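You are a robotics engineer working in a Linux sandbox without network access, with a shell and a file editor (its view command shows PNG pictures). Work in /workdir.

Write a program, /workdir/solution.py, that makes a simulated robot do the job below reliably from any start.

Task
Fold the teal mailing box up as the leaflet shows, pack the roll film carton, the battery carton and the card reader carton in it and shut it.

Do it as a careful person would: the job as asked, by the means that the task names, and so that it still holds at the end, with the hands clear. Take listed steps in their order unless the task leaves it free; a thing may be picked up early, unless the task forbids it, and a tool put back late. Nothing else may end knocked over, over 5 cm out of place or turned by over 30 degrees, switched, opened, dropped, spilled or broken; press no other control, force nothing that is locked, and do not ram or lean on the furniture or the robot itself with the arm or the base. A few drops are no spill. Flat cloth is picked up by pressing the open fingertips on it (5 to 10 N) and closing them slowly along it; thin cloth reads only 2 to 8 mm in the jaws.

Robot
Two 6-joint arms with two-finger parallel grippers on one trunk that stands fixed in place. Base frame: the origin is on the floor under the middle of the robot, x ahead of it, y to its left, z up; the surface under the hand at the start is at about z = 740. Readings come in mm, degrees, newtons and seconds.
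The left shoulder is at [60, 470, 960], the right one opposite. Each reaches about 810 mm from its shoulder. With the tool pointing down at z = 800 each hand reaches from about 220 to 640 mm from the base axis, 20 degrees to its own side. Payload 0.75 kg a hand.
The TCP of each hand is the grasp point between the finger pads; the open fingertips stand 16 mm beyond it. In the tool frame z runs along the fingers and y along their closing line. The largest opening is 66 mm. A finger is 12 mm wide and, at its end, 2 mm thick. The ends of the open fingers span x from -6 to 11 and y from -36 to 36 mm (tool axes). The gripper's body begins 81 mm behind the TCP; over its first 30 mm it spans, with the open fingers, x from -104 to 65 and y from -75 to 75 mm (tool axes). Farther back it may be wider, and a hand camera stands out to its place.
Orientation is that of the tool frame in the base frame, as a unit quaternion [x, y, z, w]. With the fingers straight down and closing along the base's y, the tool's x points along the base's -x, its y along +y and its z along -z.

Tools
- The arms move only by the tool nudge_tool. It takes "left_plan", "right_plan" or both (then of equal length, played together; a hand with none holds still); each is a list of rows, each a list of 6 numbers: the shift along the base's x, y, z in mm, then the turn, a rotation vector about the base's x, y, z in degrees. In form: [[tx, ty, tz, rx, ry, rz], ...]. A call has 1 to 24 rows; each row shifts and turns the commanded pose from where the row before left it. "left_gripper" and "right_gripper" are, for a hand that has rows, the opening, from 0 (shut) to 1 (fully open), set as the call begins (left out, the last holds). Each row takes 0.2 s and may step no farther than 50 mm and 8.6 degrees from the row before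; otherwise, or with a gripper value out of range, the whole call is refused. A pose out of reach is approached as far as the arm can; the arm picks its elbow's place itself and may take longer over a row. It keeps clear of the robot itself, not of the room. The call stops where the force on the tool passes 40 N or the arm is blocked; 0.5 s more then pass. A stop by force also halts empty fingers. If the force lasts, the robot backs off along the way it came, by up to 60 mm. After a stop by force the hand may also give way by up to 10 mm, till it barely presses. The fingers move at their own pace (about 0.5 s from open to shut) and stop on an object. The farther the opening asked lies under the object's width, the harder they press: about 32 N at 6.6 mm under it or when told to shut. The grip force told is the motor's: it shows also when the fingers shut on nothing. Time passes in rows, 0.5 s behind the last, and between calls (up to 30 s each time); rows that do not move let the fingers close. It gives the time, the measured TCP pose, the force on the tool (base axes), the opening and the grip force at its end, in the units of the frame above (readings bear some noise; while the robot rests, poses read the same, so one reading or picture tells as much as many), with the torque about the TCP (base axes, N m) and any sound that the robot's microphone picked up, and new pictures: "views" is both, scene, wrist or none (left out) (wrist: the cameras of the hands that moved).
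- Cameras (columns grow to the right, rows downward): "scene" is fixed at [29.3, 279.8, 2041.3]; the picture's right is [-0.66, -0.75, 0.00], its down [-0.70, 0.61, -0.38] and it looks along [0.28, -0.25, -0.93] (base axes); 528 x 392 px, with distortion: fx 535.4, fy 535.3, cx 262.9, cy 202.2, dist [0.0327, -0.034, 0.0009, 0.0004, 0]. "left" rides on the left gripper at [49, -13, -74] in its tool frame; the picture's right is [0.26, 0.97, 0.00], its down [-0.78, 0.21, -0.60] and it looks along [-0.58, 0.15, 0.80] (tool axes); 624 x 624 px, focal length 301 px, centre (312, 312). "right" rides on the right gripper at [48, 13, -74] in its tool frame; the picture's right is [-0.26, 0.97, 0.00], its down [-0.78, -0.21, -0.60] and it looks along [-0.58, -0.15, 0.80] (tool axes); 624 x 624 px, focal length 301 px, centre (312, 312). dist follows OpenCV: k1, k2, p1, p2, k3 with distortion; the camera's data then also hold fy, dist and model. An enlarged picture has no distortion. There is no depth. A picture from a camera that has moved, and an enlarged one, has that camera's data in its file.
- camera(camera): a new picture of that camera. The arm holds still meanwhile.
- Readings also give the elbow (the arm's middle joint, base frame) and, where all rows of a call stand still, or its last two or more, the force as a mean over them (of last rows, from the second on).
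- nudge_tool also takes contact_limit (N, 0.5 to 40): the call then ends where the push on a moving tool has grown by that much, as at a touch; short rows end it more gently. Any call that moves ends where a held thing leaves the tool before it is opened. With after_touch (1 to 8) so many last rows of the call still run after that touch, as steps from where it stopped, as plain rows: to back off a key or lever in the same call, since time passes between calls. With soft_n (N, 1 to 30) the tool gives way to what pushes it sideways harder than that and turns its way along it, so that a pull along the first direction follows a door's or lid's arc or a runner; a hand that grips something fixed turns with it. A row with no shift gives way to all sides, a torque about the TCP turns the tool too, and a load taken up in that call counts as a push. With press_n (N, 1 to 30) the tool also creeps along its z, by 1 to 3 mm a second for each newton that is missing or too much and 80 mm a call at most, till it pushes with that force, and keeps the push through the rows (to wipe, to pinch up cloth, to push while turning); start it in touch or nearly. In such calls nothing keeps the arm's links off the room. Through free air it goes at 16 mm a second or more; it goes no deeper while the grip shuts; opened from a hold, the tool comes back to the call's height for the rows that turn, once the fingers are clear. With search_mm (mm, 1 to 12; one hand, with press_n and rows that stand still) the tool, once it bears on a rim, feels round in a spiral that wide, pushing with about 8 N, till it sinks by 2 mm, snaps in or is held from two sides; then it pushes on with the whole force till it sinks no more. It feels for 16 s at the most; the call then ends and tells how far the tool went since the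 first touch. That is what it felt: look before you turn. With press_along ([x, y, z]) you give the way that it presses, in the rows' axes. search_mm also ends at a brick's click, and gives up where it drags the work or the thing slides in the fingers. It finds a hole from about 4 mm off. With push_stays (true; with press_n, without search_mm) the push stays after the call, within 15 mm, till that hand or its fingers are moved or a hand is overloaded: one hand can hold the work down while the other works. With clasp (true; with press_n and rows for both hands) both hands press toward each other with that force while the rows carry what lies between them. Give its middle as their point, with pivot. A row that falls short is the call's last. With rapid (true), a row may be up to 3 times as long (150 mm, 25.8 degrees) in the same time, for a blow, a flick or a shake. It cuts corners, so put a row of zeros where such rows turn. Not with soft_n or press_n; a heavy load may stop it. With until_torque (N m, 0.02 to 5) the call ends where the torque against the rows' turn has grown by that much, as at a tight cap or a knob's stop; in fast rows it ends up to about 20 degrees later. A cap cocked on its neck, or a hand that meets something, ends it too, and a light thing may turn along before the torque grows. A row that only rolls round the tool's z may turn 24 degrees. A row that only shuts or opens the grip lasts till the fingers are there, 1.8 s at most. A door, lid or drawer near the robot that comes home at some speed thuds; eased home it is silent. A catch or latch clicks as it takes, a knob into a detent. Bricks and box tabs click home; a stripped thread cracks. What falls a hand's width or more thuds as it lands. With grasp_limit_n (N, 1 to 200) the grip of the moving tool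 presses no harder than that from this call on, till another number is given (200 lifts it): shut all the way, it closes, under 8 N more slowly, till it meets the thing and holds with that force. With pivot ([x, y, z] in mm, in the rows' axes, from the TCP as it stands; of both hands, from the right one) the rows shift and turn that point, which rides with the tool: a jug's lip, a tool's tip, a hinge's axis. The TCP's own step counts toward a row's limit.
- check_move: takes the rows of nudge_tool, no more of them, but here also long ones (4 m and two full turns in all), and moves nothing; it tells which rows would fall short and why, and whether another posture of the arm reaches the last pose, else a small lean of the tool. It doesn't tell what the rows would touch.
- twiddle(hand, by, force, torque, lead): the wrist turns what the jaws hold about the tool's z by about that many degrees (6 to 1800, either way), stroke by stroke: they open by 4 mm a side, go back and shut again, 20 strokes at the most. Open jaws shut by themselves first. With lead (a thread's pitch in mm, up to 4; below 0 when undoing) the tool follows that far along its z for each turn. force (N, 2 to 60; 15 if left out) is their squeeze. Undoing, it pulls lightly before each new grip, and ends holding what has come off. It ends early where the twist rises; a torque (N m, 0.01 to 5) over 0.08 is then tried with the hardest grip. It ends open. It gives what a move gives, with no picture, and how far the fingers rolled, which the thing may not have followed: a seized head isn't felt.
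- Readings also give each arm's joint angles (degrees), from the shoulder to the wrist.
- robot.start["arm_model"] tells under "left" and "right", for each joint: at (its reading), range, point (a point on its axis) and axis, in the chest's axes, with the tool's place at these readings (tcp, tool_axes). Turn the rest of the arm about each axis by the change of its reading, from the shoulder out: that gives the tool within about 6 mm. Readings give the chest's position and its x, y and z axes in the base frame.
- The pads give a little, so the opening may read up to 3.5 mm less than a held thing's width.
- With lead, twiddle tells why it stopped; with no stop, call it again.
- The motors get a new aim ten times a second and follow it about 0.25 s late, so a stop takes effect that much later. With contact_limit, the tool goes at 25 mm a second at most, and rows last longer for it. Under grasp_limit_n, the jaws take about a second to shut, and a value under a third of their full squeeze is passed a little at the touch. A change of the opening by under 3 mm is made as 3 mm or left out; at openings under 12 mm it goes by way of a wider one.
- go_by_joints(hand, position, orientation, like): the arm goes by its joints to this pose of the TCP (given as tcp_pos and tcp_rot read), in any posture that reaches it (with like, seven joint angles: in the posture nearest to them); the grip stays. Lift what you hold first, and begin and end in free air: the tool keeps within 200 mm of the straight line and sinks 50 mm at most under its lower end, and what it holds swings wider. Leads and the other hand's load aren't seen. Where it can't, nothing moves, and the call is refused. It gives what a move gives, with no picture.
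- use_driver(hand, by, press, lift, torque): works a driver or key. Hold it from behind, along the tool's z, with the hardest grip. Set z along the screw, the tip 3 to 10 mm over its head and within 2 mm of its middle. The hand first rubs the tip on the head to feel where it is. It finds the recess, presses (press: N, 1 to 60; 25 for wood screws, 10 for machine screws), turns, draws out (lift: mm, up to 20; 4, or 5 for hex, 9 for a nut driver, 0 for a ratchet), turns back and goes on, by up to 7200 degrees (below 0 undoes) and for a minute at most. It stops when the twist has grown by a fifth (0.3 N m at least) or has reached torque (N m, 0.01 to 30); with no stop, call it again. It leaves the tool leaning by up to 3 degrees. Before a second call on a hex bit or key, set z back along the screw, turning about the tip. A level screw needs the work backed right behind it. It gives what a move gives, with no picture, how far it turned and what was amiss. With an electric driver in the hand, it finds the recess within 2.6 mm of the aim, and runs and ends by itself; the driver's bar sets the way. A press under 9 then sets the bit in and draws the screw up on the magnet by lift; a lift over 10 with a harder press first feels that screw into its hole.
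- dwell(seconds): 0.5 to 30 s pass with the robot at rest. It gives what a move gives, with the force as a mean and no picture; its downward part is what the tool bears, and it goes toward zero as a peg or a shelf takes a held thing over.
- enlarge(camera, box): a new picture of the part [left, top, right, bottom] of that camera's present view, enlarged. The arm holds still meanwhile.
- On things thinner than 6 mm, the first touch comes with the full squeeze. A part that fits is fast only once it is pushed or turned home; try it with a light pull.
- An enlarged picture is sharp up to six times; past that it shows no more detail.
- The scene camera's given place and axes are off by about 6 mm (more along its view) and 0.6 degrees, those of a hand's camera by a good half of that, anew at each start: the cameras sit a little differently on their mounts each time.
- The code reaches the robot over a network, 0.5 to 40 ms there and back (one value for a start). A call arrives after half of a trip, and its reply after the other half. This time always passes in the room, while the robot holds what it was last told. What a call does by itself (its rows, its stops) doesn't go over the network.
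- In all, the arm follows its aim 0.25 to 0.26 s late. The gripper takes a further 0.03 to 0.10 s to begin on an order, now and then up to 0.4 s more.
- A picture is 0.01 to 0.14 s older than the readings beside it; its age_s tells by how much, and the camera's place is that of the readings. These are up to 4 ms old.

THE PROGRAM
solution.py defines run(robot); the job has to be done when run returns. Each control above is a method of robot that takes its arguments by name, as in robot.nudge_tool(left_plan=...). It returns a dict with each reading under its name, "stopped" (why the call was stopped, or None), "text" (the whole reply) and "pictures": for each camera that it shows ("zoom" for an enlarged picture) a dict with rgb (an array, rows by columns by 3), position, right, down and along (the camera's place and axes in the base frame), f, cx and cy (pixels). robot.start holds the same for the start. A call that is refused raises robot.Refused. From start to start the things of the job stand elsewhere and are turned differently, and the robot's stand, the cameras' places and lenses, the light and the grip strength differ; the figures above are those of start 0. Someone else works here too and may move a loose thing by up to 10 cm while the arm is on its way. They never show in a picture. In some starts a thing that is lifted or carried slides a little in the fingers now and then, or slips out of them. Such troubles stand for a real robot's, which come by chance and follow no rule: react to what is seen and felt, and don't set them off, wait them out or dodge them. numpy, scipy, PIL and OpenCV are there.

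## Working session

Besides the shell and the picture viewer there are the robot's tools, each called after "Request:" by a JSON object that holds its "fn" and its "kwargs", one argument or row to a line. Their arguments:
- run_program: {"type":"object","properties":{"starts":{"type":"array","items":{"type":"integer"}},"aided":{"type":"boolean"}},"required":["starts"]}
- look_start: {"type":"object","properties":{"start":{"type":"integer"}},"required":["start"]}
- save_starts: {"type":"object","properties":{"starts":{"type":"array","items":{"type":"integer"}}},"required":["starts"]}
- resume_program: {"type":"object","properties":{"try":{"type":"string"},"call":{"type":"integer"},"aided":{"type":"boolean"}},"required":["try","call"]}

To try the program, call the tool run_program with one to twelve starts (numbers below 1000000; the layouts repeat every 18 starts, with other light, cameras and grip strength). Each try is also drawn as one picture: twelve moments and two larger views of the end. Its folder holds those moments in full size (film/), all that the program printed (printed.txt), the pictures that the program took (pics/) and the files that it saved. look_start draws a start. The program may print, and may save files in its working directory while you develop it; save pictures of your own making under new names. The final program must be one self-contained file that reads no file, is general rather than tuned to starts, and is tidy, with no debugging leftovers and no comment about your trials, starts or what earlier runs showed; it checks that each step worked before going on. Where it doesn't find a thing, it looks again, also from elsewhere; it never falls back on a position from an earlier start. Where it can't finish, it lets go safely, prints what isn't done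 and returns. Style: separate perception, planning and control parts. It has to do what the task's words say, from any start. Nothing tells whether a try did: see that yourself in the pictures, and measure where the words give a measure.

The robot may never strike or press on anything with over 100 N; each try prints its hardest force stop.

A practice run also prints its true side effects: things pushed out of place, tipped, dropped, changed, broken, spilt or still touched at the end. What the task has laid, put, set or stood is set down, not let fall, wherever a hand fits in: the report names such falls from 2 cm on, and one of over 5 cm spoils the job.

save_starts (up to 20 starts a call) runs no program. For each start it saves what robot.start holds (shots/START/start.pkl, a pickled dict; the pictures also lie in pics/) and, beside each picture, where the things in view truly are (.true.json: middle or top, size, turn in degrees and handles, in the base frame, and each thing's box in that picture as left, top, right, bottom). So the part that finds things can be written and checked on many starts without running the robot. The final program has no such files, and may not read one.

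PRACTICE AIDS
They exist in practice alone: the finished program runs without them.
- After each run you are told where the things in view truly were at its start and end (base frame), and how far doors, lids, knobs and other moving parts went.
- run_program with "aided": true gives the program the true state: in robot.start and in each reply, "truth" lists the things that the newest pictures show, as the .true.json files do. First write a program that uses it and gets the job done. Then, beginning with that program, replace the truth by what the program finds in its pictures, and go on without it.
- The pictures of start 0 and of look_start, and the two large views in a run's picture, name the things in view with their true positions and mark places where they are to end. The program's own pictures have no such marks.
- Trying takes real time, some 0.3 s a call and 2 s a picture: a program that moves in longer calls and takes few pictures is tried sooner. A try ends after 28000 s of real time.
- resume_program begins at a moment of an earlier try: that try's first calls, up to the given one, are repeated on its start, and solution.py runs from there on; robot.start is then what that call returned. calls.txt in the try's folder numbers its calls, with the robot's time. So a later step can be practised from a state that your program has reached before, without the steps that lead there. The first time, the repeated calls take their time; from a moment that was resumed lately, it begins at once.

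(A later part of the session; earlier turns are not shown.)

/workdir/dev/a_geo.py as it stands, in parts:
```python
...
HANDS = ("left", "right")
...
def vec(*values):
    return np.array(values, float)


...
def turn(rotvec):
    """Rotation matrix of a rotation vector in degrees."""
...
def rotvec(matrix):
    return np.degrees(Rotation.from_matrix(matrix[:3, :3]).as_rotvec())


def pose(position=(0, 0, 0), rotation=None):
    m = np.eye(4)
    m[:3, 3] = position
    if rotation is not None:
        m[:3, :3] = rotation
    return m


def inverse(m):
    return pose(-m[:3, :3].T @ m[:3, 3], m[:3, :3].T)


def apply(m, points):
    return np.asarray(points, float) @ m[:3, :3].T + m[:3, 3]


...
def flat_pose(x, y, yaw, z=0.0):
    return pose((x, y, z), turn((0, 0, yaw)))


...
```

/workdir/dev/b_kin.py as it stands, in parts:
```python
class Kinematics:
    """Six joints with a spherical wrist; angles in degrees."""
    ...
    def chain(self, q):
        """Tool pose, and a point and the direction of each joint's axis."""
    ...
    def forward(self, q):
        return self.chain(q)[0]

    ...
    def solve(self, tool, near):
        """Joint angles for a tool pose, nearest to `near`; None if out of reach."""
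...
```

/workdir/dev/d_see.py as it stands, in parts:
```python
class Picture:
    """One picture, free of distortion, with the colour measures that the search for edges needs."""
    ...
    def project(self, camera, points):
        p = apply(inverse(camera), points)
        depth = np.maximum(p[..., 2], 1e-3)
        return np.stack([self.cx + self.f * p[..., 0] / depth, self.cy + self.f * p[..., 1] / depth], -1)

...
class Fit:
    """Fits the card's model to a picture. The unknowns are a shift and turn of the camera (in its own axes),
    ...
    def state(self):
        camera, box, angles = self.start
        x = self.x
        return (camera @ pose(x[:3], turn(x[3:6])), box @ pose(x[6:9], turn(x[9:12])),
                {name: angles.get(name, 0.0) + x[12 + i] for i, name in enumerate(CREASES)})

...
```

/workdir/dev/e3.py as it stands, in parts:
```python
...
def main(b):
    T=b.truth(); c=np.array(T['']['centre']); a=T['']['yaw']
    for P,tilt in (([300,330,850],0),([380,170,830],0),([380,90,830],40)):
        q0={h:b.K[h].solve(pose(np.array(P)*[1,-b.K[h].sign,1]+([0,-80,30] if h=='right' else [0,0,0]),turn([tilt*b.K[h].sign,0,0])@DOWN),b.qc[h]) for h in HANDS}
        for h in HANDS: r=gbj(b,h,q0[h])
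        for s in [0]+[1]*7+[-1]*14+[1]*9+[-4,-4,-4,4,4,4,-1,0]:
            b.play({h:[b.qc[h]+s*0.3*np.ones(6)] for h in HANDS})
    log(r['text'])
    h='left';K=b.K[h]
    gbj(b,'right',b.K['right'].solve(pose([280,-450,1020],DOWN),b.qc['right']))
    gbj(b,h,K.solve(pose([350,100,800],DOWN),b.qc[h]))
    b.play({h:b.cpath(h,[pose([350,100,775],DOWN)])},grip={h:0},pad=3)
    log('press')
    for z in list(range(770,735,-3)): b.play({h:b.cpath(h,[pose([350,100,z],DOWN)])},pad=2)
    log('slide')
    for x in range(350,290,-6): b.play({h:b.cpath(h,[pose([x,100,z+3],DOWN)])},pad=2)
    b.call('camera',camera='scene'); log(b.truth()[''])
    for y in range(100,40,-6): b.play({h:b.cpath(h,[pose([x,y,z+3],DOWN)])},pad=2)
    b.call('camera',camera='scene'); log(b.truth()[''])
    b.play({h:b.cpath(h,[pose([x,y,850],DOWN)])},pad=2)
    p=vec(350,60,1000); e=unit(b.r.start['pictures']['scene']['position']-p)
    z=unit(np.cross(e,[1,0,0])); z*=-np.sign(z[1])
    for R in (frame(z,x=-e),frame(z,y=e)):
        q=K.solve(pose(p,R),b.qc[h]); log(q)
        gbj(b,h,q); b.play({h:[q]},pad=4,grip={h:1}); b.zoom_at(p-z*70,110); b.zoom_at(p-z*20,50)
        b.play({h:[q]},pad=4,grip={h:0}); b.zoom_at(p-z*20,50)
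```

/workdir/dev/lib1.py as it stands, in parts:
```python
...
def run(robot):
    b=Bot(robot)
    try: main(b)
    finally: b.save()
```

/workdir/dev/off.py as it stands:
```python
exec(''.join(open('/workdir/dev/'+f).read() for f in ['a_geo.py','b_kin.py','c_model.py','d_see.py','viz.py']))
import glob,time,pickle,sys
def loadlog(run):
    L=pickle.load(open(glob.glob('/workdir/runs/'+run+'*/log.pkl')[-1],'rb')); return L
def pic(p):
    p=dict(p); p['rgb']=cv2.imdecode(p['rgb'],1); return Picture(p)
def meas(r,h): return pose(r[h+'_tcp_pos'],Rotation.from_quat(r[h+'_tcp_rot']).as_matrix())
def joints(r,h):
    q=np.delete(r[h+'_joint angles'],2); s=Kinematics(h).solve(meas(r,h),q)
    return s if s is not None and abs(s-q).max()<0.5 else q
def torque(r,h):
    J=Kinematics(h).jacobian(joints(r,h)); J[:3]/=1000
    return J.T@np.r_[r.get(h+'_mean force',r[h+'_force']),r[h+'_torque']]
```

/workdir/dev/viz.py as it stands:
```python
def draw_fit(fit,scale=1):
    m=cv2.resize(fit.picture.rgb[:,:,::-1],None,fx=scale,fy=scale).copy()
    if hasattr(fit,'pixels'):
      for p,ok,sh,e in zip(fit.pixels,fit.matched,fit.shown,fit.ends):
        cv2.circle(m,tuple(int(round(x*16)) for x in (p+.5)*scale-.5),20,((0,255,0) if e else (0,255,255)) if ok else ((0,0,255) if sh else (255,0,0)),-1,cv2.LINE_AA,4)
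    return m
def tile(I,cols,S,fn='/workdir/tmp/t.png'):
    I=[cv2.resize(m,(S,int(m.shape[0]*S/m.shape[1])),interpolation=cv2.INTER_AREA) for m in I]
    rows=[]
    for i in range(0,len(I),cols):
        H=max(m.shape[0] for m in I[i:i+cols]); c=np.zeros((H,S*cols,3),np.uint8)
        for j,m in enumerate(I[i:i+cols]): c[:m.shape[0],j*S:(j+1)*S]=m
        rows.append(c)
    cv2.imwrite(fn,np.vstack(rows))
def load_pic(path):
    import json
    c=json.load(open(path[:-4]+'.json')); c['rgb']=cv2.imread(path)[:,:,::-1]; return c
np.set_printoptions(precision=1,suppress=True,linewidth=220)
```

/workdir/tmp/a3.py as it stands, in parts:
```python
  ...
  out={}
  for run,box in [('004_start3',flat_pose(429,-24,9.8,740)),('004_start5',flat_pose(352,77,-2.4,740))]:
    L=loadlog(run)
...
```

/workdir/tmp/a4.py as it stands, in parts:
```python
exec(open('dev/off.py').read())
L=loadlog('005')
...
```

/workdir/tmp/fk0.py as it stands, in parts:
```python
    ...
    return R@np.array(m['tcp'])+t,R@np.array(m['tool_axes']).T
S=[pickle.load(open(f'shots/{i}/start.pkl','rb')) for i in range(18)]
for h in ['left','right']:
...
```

View /workdir/tmp/t.png

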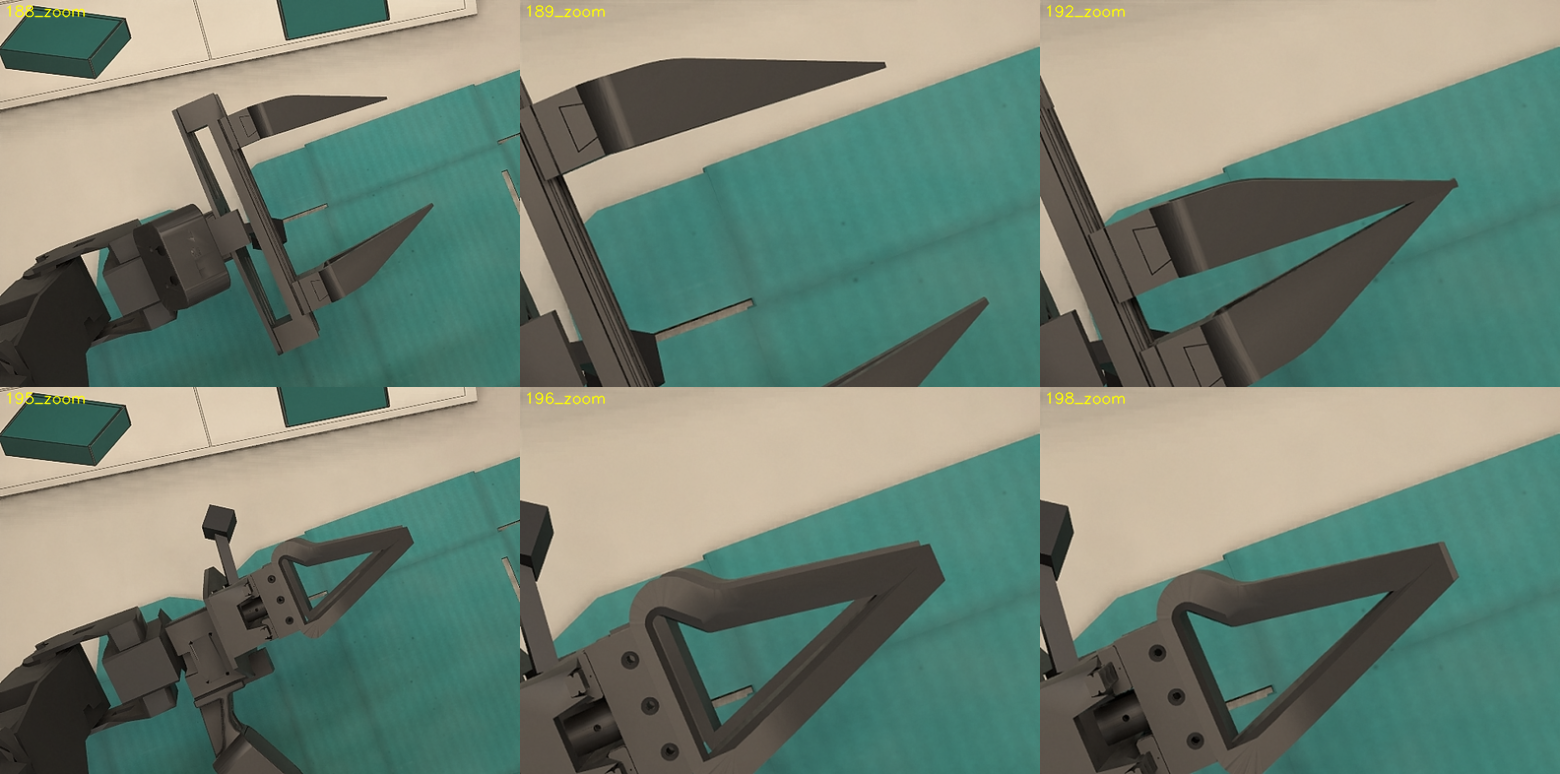

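```bash
cd /workdir
cat > tmp/a5.py <<'EOF'
exec(open('dev/off.py').read())
L=loadlog('005');I=[]
h='left';K=Kinematics(h);off=vec(0.42,-0.23,0.43,-1.24,-0.65,-3.12)
P=pic(loadlog('004_start5')[2][2]['pictures']['zoom'])
f=Fit(P,P.told_pose,flat_pose(352,77,-2.4,740),{},np.diag(np.r_[[6]*3,[.6]*3,[0]*20]**2)).run((40,30,16,8,4)); cam=f.state()[0]
for i,ax,j,lev in ((164,1,163,0),(167,1,166,0),(170,0,169,35),(173,0,172,0)):
    P=pic(L[i][2]['pictures']['zoom']); T=K.forward(joints(L[j][2],h)+off)
    s=3.;Z,A=np.meshgrid(np.arange(-200,30,1/s),np.arange(-125,85,1/s))
    W=np.zeros(Z.shape+(3,));W[...,2]=Z;W[...,ax]=A; W[...,1-ax]=0
    px=P.project(cam,apply(T,W)).astype('f4'); m=cv2.remap(P.rgb[:,:,::-1],px[...,0],px[...,1],cv2.INTER_CUBIC)
    m=np.clip(m*1.6,0,255).astype('u1')
    for z in range(-200,30,20): cv2.line(m,(int((z+200)*s),0),(int((z+200)*s),900),(0,0,255) if z==0 else (255,120,0),1); cv2.putText(m,str(z),(int((z+200)*s),12),0,.4,(0,0,0))
    for a in range(-120,85,20): cv2.line(m,(0,int((a+125)*s)),(900,int((a+125)*s)),(0,0,255) if a==0 else (255,120,0),1); cv2.putText(m,str(a),(0,int((a+125)*s)),0,.4,(0,0,255))
    I.append(m)
tile(I,2,690)
EOF
python3 tmp/a5.py
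```

```text
(no output)
```

View /workdir/tmp/t.png

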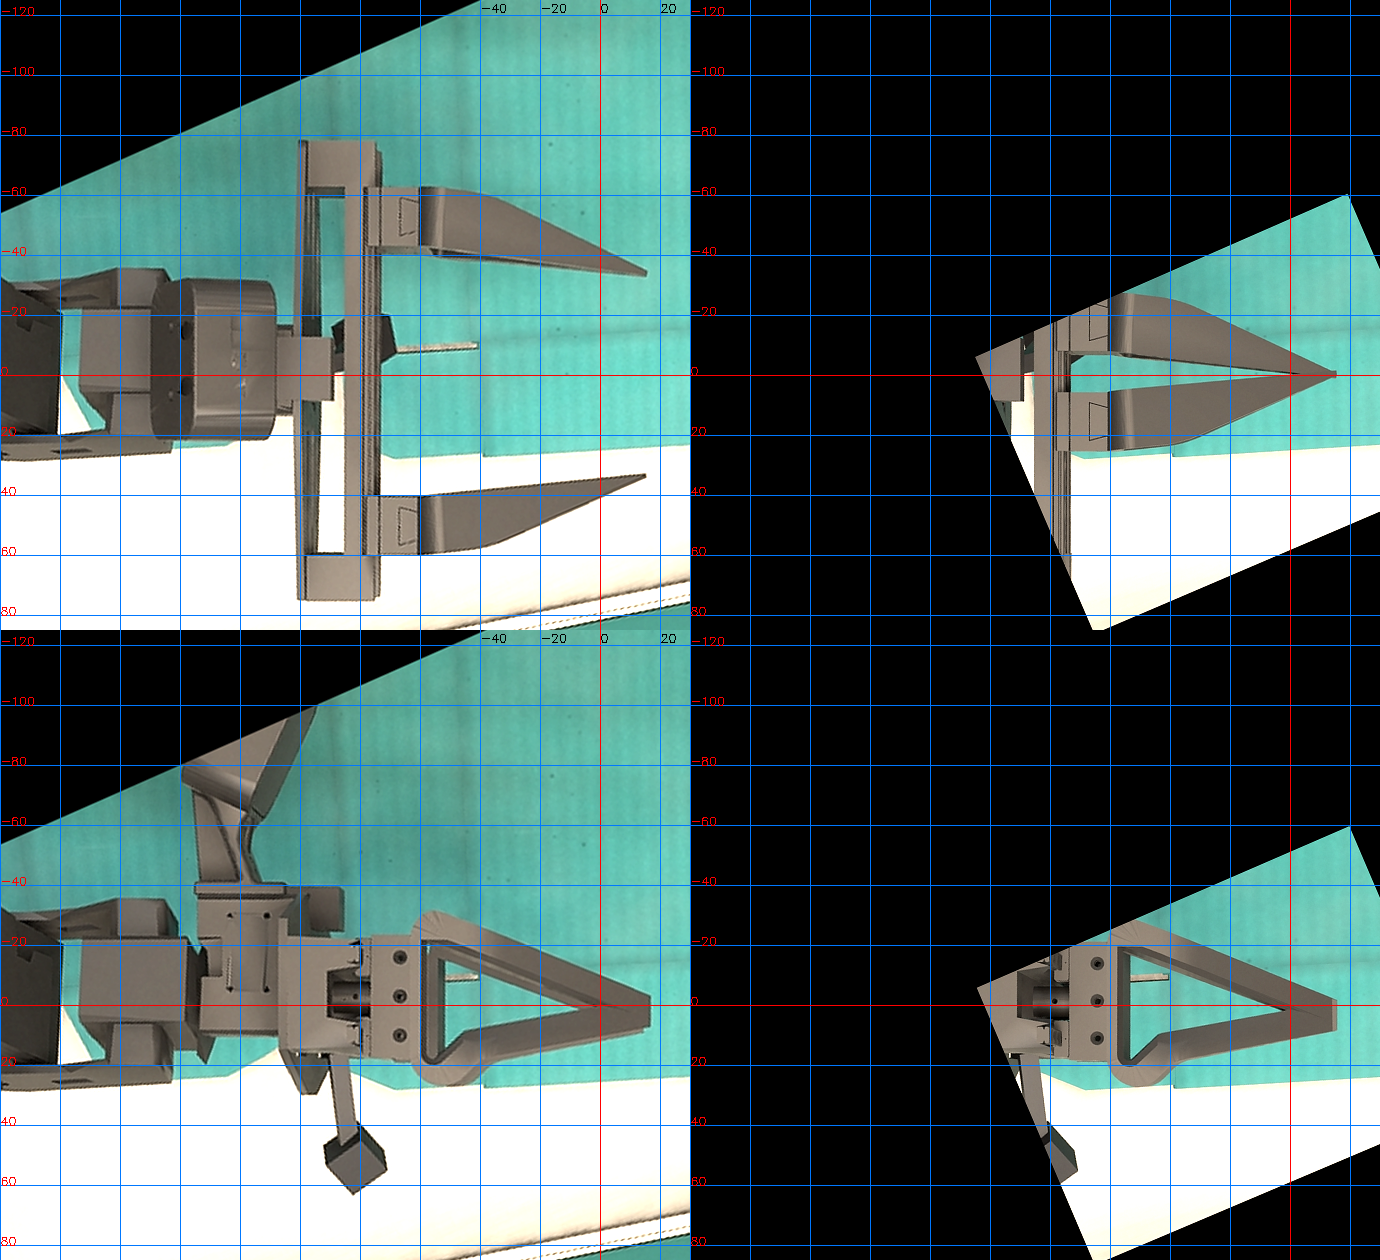

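```bash
cd /workdir
cat > tmp/a6.py <<'EOF'
exec(open('dev/off.py').read())
I=[]
for i in range(18):
    P=Picture(pickle.load(open(f'shots/{i}/start.pkl','rb'))['pictures']['scene'])
    X,Y=np.meshgrid(np.arange(800,100,-3.),np.arange(650,-550,-3.),indexing='ij')
    px=P.project(P.told_pose,np.stack([X,Y,740+0*X],-1)).astype('f4'); m=cv2.remap(P.rgb[:,:,::-1].copy(),px[...,0],px[...,1],cv2.INTER_LINEAR)
    for x in (200,400,600): cv2.line(m,(0,(800-x)//3),(400,(800-x)//3),(0,0,255),1)
    for y in (-200,0,200,400): cv2.line(m,((650-y)//3,0),((650-y)//3,300),(0,0,255) if y else (255,0,0),1)
    cv2.putText(m,str(i),(5,20),0,.7,(0,255,255),2); I.append(m)
tile(I,4,400)
EOF
python3 tmp/a6.py
```

```text
(no output)
```

View /workdir/tmp/t.png

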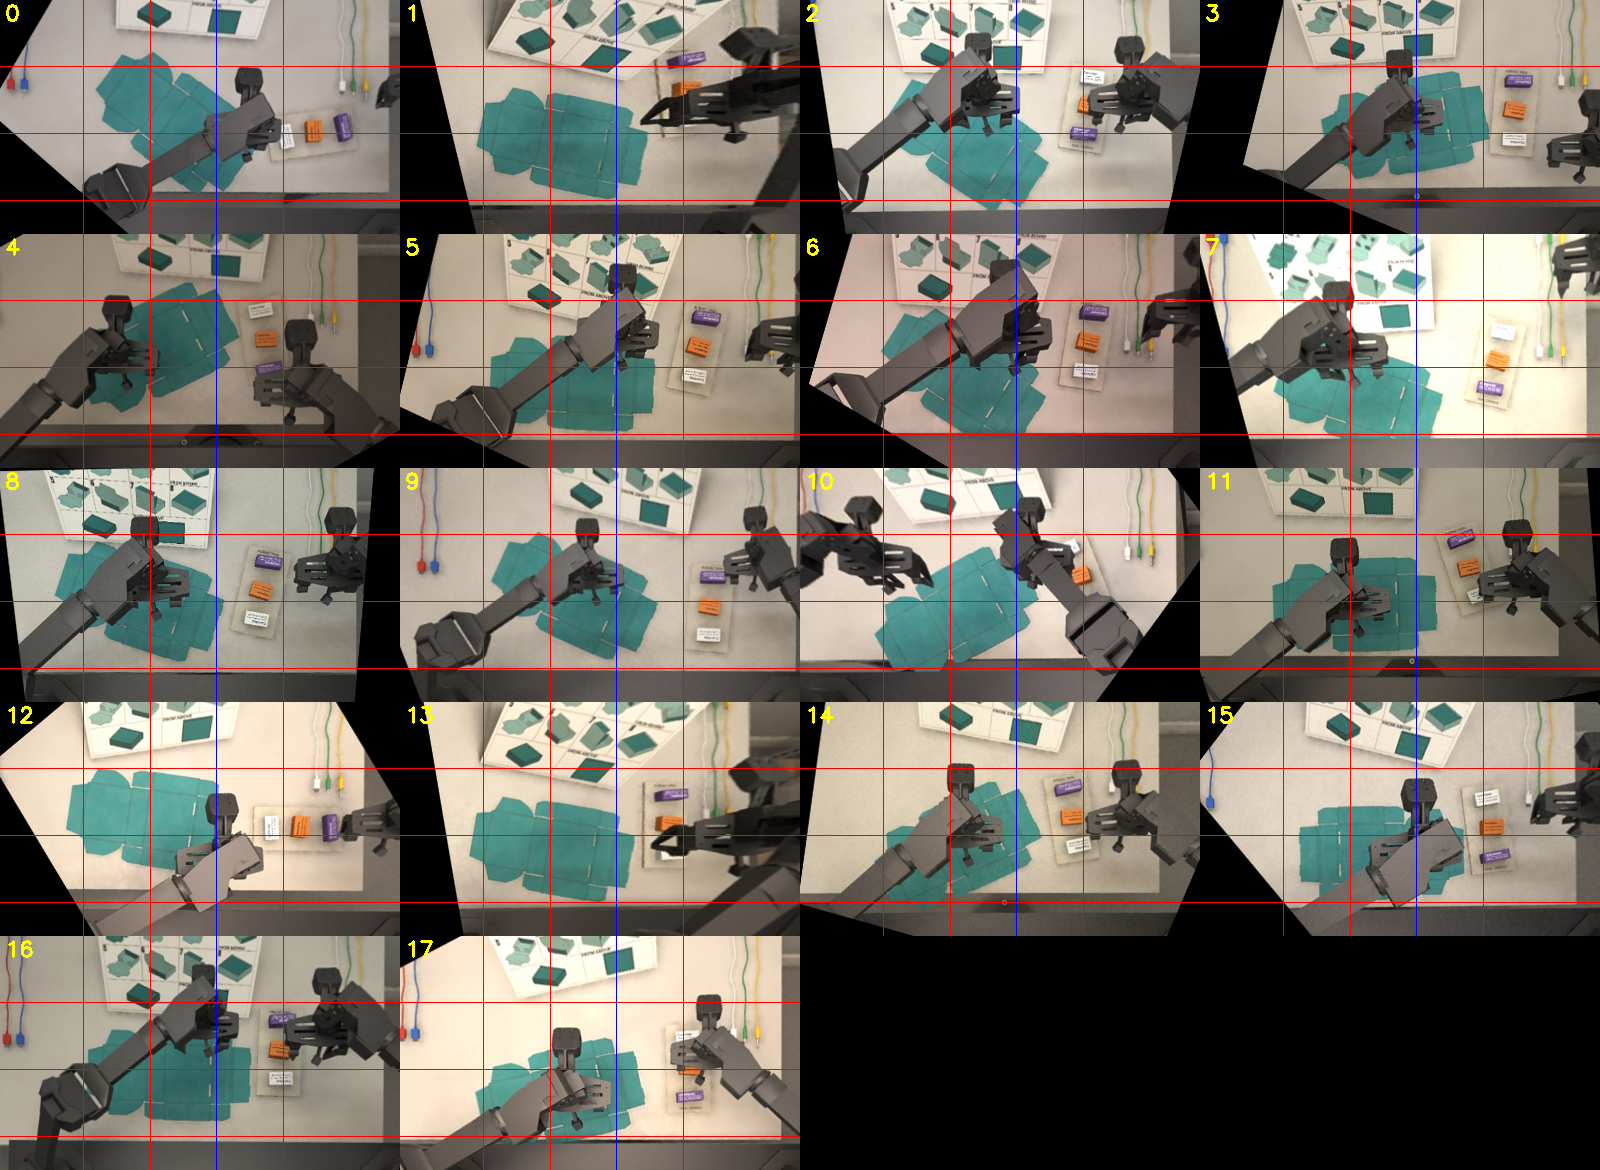

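```bash
cd /workdir
cat > tmp/a7.py <<'EOF'
exec(open('dev/off.py').read())
from scipy.optimize import least_squares
np.set_printoptions(precision=3)
def grav(K,q,m=(.8,.55,.75)):
    T,P,A=K.chain(q); pts=[(P[1]+P[2])/2,(P[2]+P[3])/2,P[3]+(T[:3,3]-P[3])*.45+T[:3,0]*-12]; first=[2,3,6]
    t=np.zeros(6)
    for p,m_,n in zip(pts,m,first):
        for j in range(n): t[j]+=np.cross(p-P[j],[0,0,-9.81*m_])@A[j]/1000
    return t
rows=[];g=0
for run in ['004_start3','004_start5','005']:
  L=loadlog(run)
  for h in HANDS:
    K=Kinematics(h)
    for i,(n,k,r,qc) in enumerate(L[:58 if run!='005' else 124]):
        if n=='nudge_tool' and h+'_plan' in k and abs(joints(r,h)[4])>25:
            d=qc[h]-L[i-1][3][h]
            if run=='005':
                d=qc[h]-L[i-7][3][h]
                if i%41 not in (10,22,23,24,33,36): continue
                d=np.sign(d)*10
            if abs(d).min()>1: rows.append((K,joints(r,h),qc[h],np.sign(d),grav(K,joints(r,h)),g if run!='005' else -1))
    g+=run!='005'
def res(x):
    o=[];p=x[24:].reshape(4,6)
    for K,q,qc,s,G,g in rows:
        if g>=0:
            M=K.forward(qc); y=x[g*6:g*6+6]; qc=K.solve(pose(M[:3,3]+y[:3],M[:3,:3]@turn(y[3:6])),qc)
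        o.append(q-qc-(p[0]*G+p[1]-s*(p[2]+p[3]*abs(G))))
    return np.array(o)
s=least_squares(lambda x:np.r_[res(x).ravel(),x[24:]*.5],np.zeros(48),loss='soft_l1',f_scale=.2)
print(len(rows),s.x[24:].reshape(4,6),res(s.x).std(0)); print(np.array([r[4] for r in rows]).min(0),np.array([r[4] for r in rows]).max(0))
EOF
python3 tmp/a7.py
```

```text
106 [[ 0.     0.203  0.088  0.705  0.6   -0.004]
 [-0.006  0.147  0.086  0.004  0.012  0.019]
 [ 0.138  0.57   0.076  0.106  0.238  0.168]
 [ 0.     0.084  0.102 -0.004 -0.01   0.017]] [0.092 0.198 0.214 0.159 0.196 0.204]
[ 0.     1.833  1.923 -0.37  -0.24  -0.053] [0.    7.955 3.115 0.399 0.25  0.061]
```

```bash
cd /workdir; cat > tmp/a8.py <<'EOF'
exec(open('dev/off.py').read())
from scipy.optimize import least_squares
np.set_printoptions(precision=2)
out=pickle.load(open('tmp/cal.pkl','rb'))
def nominal(h):
    s=-1 if h=='left' else 1
    return pose((48.8,12.85*s,-73.05),Rotation.from_matrix(np.array([[-.2562*s,.9666,0],[-.776,-.206*s,-.596],[-.5763,-.1526*s,.8028]]).T).as_matrix())
def solve(R):
    def res(x):
        o=[]
        for k,h in enumerate(HANDS):
            K=Kinematics(h); y=x[12*k:12*k+12]
            for r in R[h]:
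                M=pose([390,50,740])@pose(x[24:27],turn([0,0,x[27]]))@pose([-390,-50,-740])@K.forward(r['q']+y[:6])@nominal(h)@pose(y[6:9],turn(y[9:12]))
                D=inverse(r['cam'])@M; d=np.r_[D[:3,3],rotvec(D)]
                o.append(np.linalg.cholesky(np.linalg.inv(r['cov']*.1+np.diag([.3,.3,.3,.07,.07,.07])**2)).T@d)
        return np.concatenate(o)
    sig=np.r_[[.7,.5,.5,3,3,3,3,3,3,.3,.3,.3]*2,10,10,2,3]
    s=least_squares(lambda y:np.r_[res(y),y/sig],np.zeros(28)); return s.x,np.linalg.inv(s.jac.T@s.jac)
I=[]
for run in ['004_start3','004_start5']:
    x,C=solve({h:out[run,h] for h in HANDS}); print(run,x[:12],x[12:24],x[24:],'\n sd',np.sqrt(np.diag(C)))
    x2,C=solve({h:out[run,h][::3] for h in HANDS}); print('  7:',x2-x,'\n sd',np.sqrt(np.diag(C)))
    L=loadlog(run)
    for k,h in enumerate(HANDS):
        P=pic(L[0][2]['pictures'][h]); cam=nominal(h)@pose(x[12*k+6:12*k+9],turn(x[12*k+9:12*k+12]))
        G=np.median([pic(r['pictures'][h]).rgb for n,k_,r,_ in L[1:58] if h in r.get('pictures',{})][::2],0).astype('u1')
        for s in (-1,1):
            px=P.project(cam,[[-2,33*s,16],[8.5,33*s,16],[8.5,34.5*s,16],[8.5+9.5*.3,(33+1.6)*s,0]]); c=px[1].astype(int)
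            m=cv2.resize(G[c[1]-30:c[1]+45,c[0]-37:c[0]+38,::-1],None,fx=5,fy=5,interpolation=cv2.INTER_CUBIC); m=cv2.convertScaleAbs(m,alpha=1.8)
            for p in px: cv2.circle(m,tuple(((p-c+[37,30]+.5)*5).astype(int)),3,(0,0,255),-1)
            I.append(m)
tile(I,4,375)
EOF
python3 tmp/a8.py
```

```text
004_start3 [-1.08 -0.56  0.36  2.62 -0.04  1.74 -0.67  1.74 -4.72 -0.2  -0.28 -0.22] [-0.35  0.08 -0.25  0.94  0.06 -0.25 -1.14  3.6  -4.51 -0.07 -0.19 -0.13] [-1.12 -0.81 -0.66 -0.26] 
 sd [0.03 0.05 0.06 0.02 0.04 0.3  0.29 0.13 0.25 0.02 0.18 0.24 0.03 0.05 0.06 0.02 0.04 0.3  0.28 0.13 0.22 0.02 0.18 0.24 0.24 0.19 0.32 0.03]
  7: [-0.04 -0.02 -0.07 -0.01  0.06 -0.09 -0.3   0.12  0.06  0.06 -0.01 -0.   -0.   -0.   -0.16 -0.01  0.16 -0.   -0.42 -0.34 -0.   -0.03  0.04  0.04 -0.26  0.2  -0.55  0.03] 
 sd [0.05 0.1  0.14 0.04 0.11 0.31 0.33 0.37 0.5  0.04 0.18 0.24 0.05 0.13 0.16 0.04 0.1  0.31 0.33 0.33 0.36 0.04 0.18 0.24 0.5  0.39 0.73 0.07]
004_start5 [-0.34 -0.11  0.47 -1.23 -0.76 -3.34 -0.85  3.62 -1.06 -0.05  0.19  0.19] [-0.56 -0.18 -0.01  3.05 -2.26  2.59 -1.35 -0.7  -2.98  0.17  0.06  0.09] [-5.11 -5.11  0.4  -0.47] 
 sd [0.03 0.05 0.06 0.02 0.04 0.3  0.27 0.12 0.21 0.02 0.18 0.24 0.03 0.05 0.06 0.02 0.04 0.3  0.29 0.12 0.21 0.02 0.18 0.24 0.25 0.19 0.31 0.03]
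  7: [-0.1   0.06 -0.02 -0.04 -0.05  0.02 -0.03 -0.25  0.21  0.02 -0.02 -0.01 -0.06 -0.04 -0.09  0.06  0.09 -0.2   0.12 -0.75  1.54  0.01 -0.02 -0.02 -0.73 -0.47  0.59 -0.1 ] 
 sd [0.06 0.11 0.12 0.04 0.08 0.31 0.29 0.25 0.39 0.03 0.18 0.24 0.06 0.12 0.14 0.05 0.1  0.32 0.34 0.4  0.78 0.04 0.18 0.24 0.6  0.35 0.65 0.08]
```

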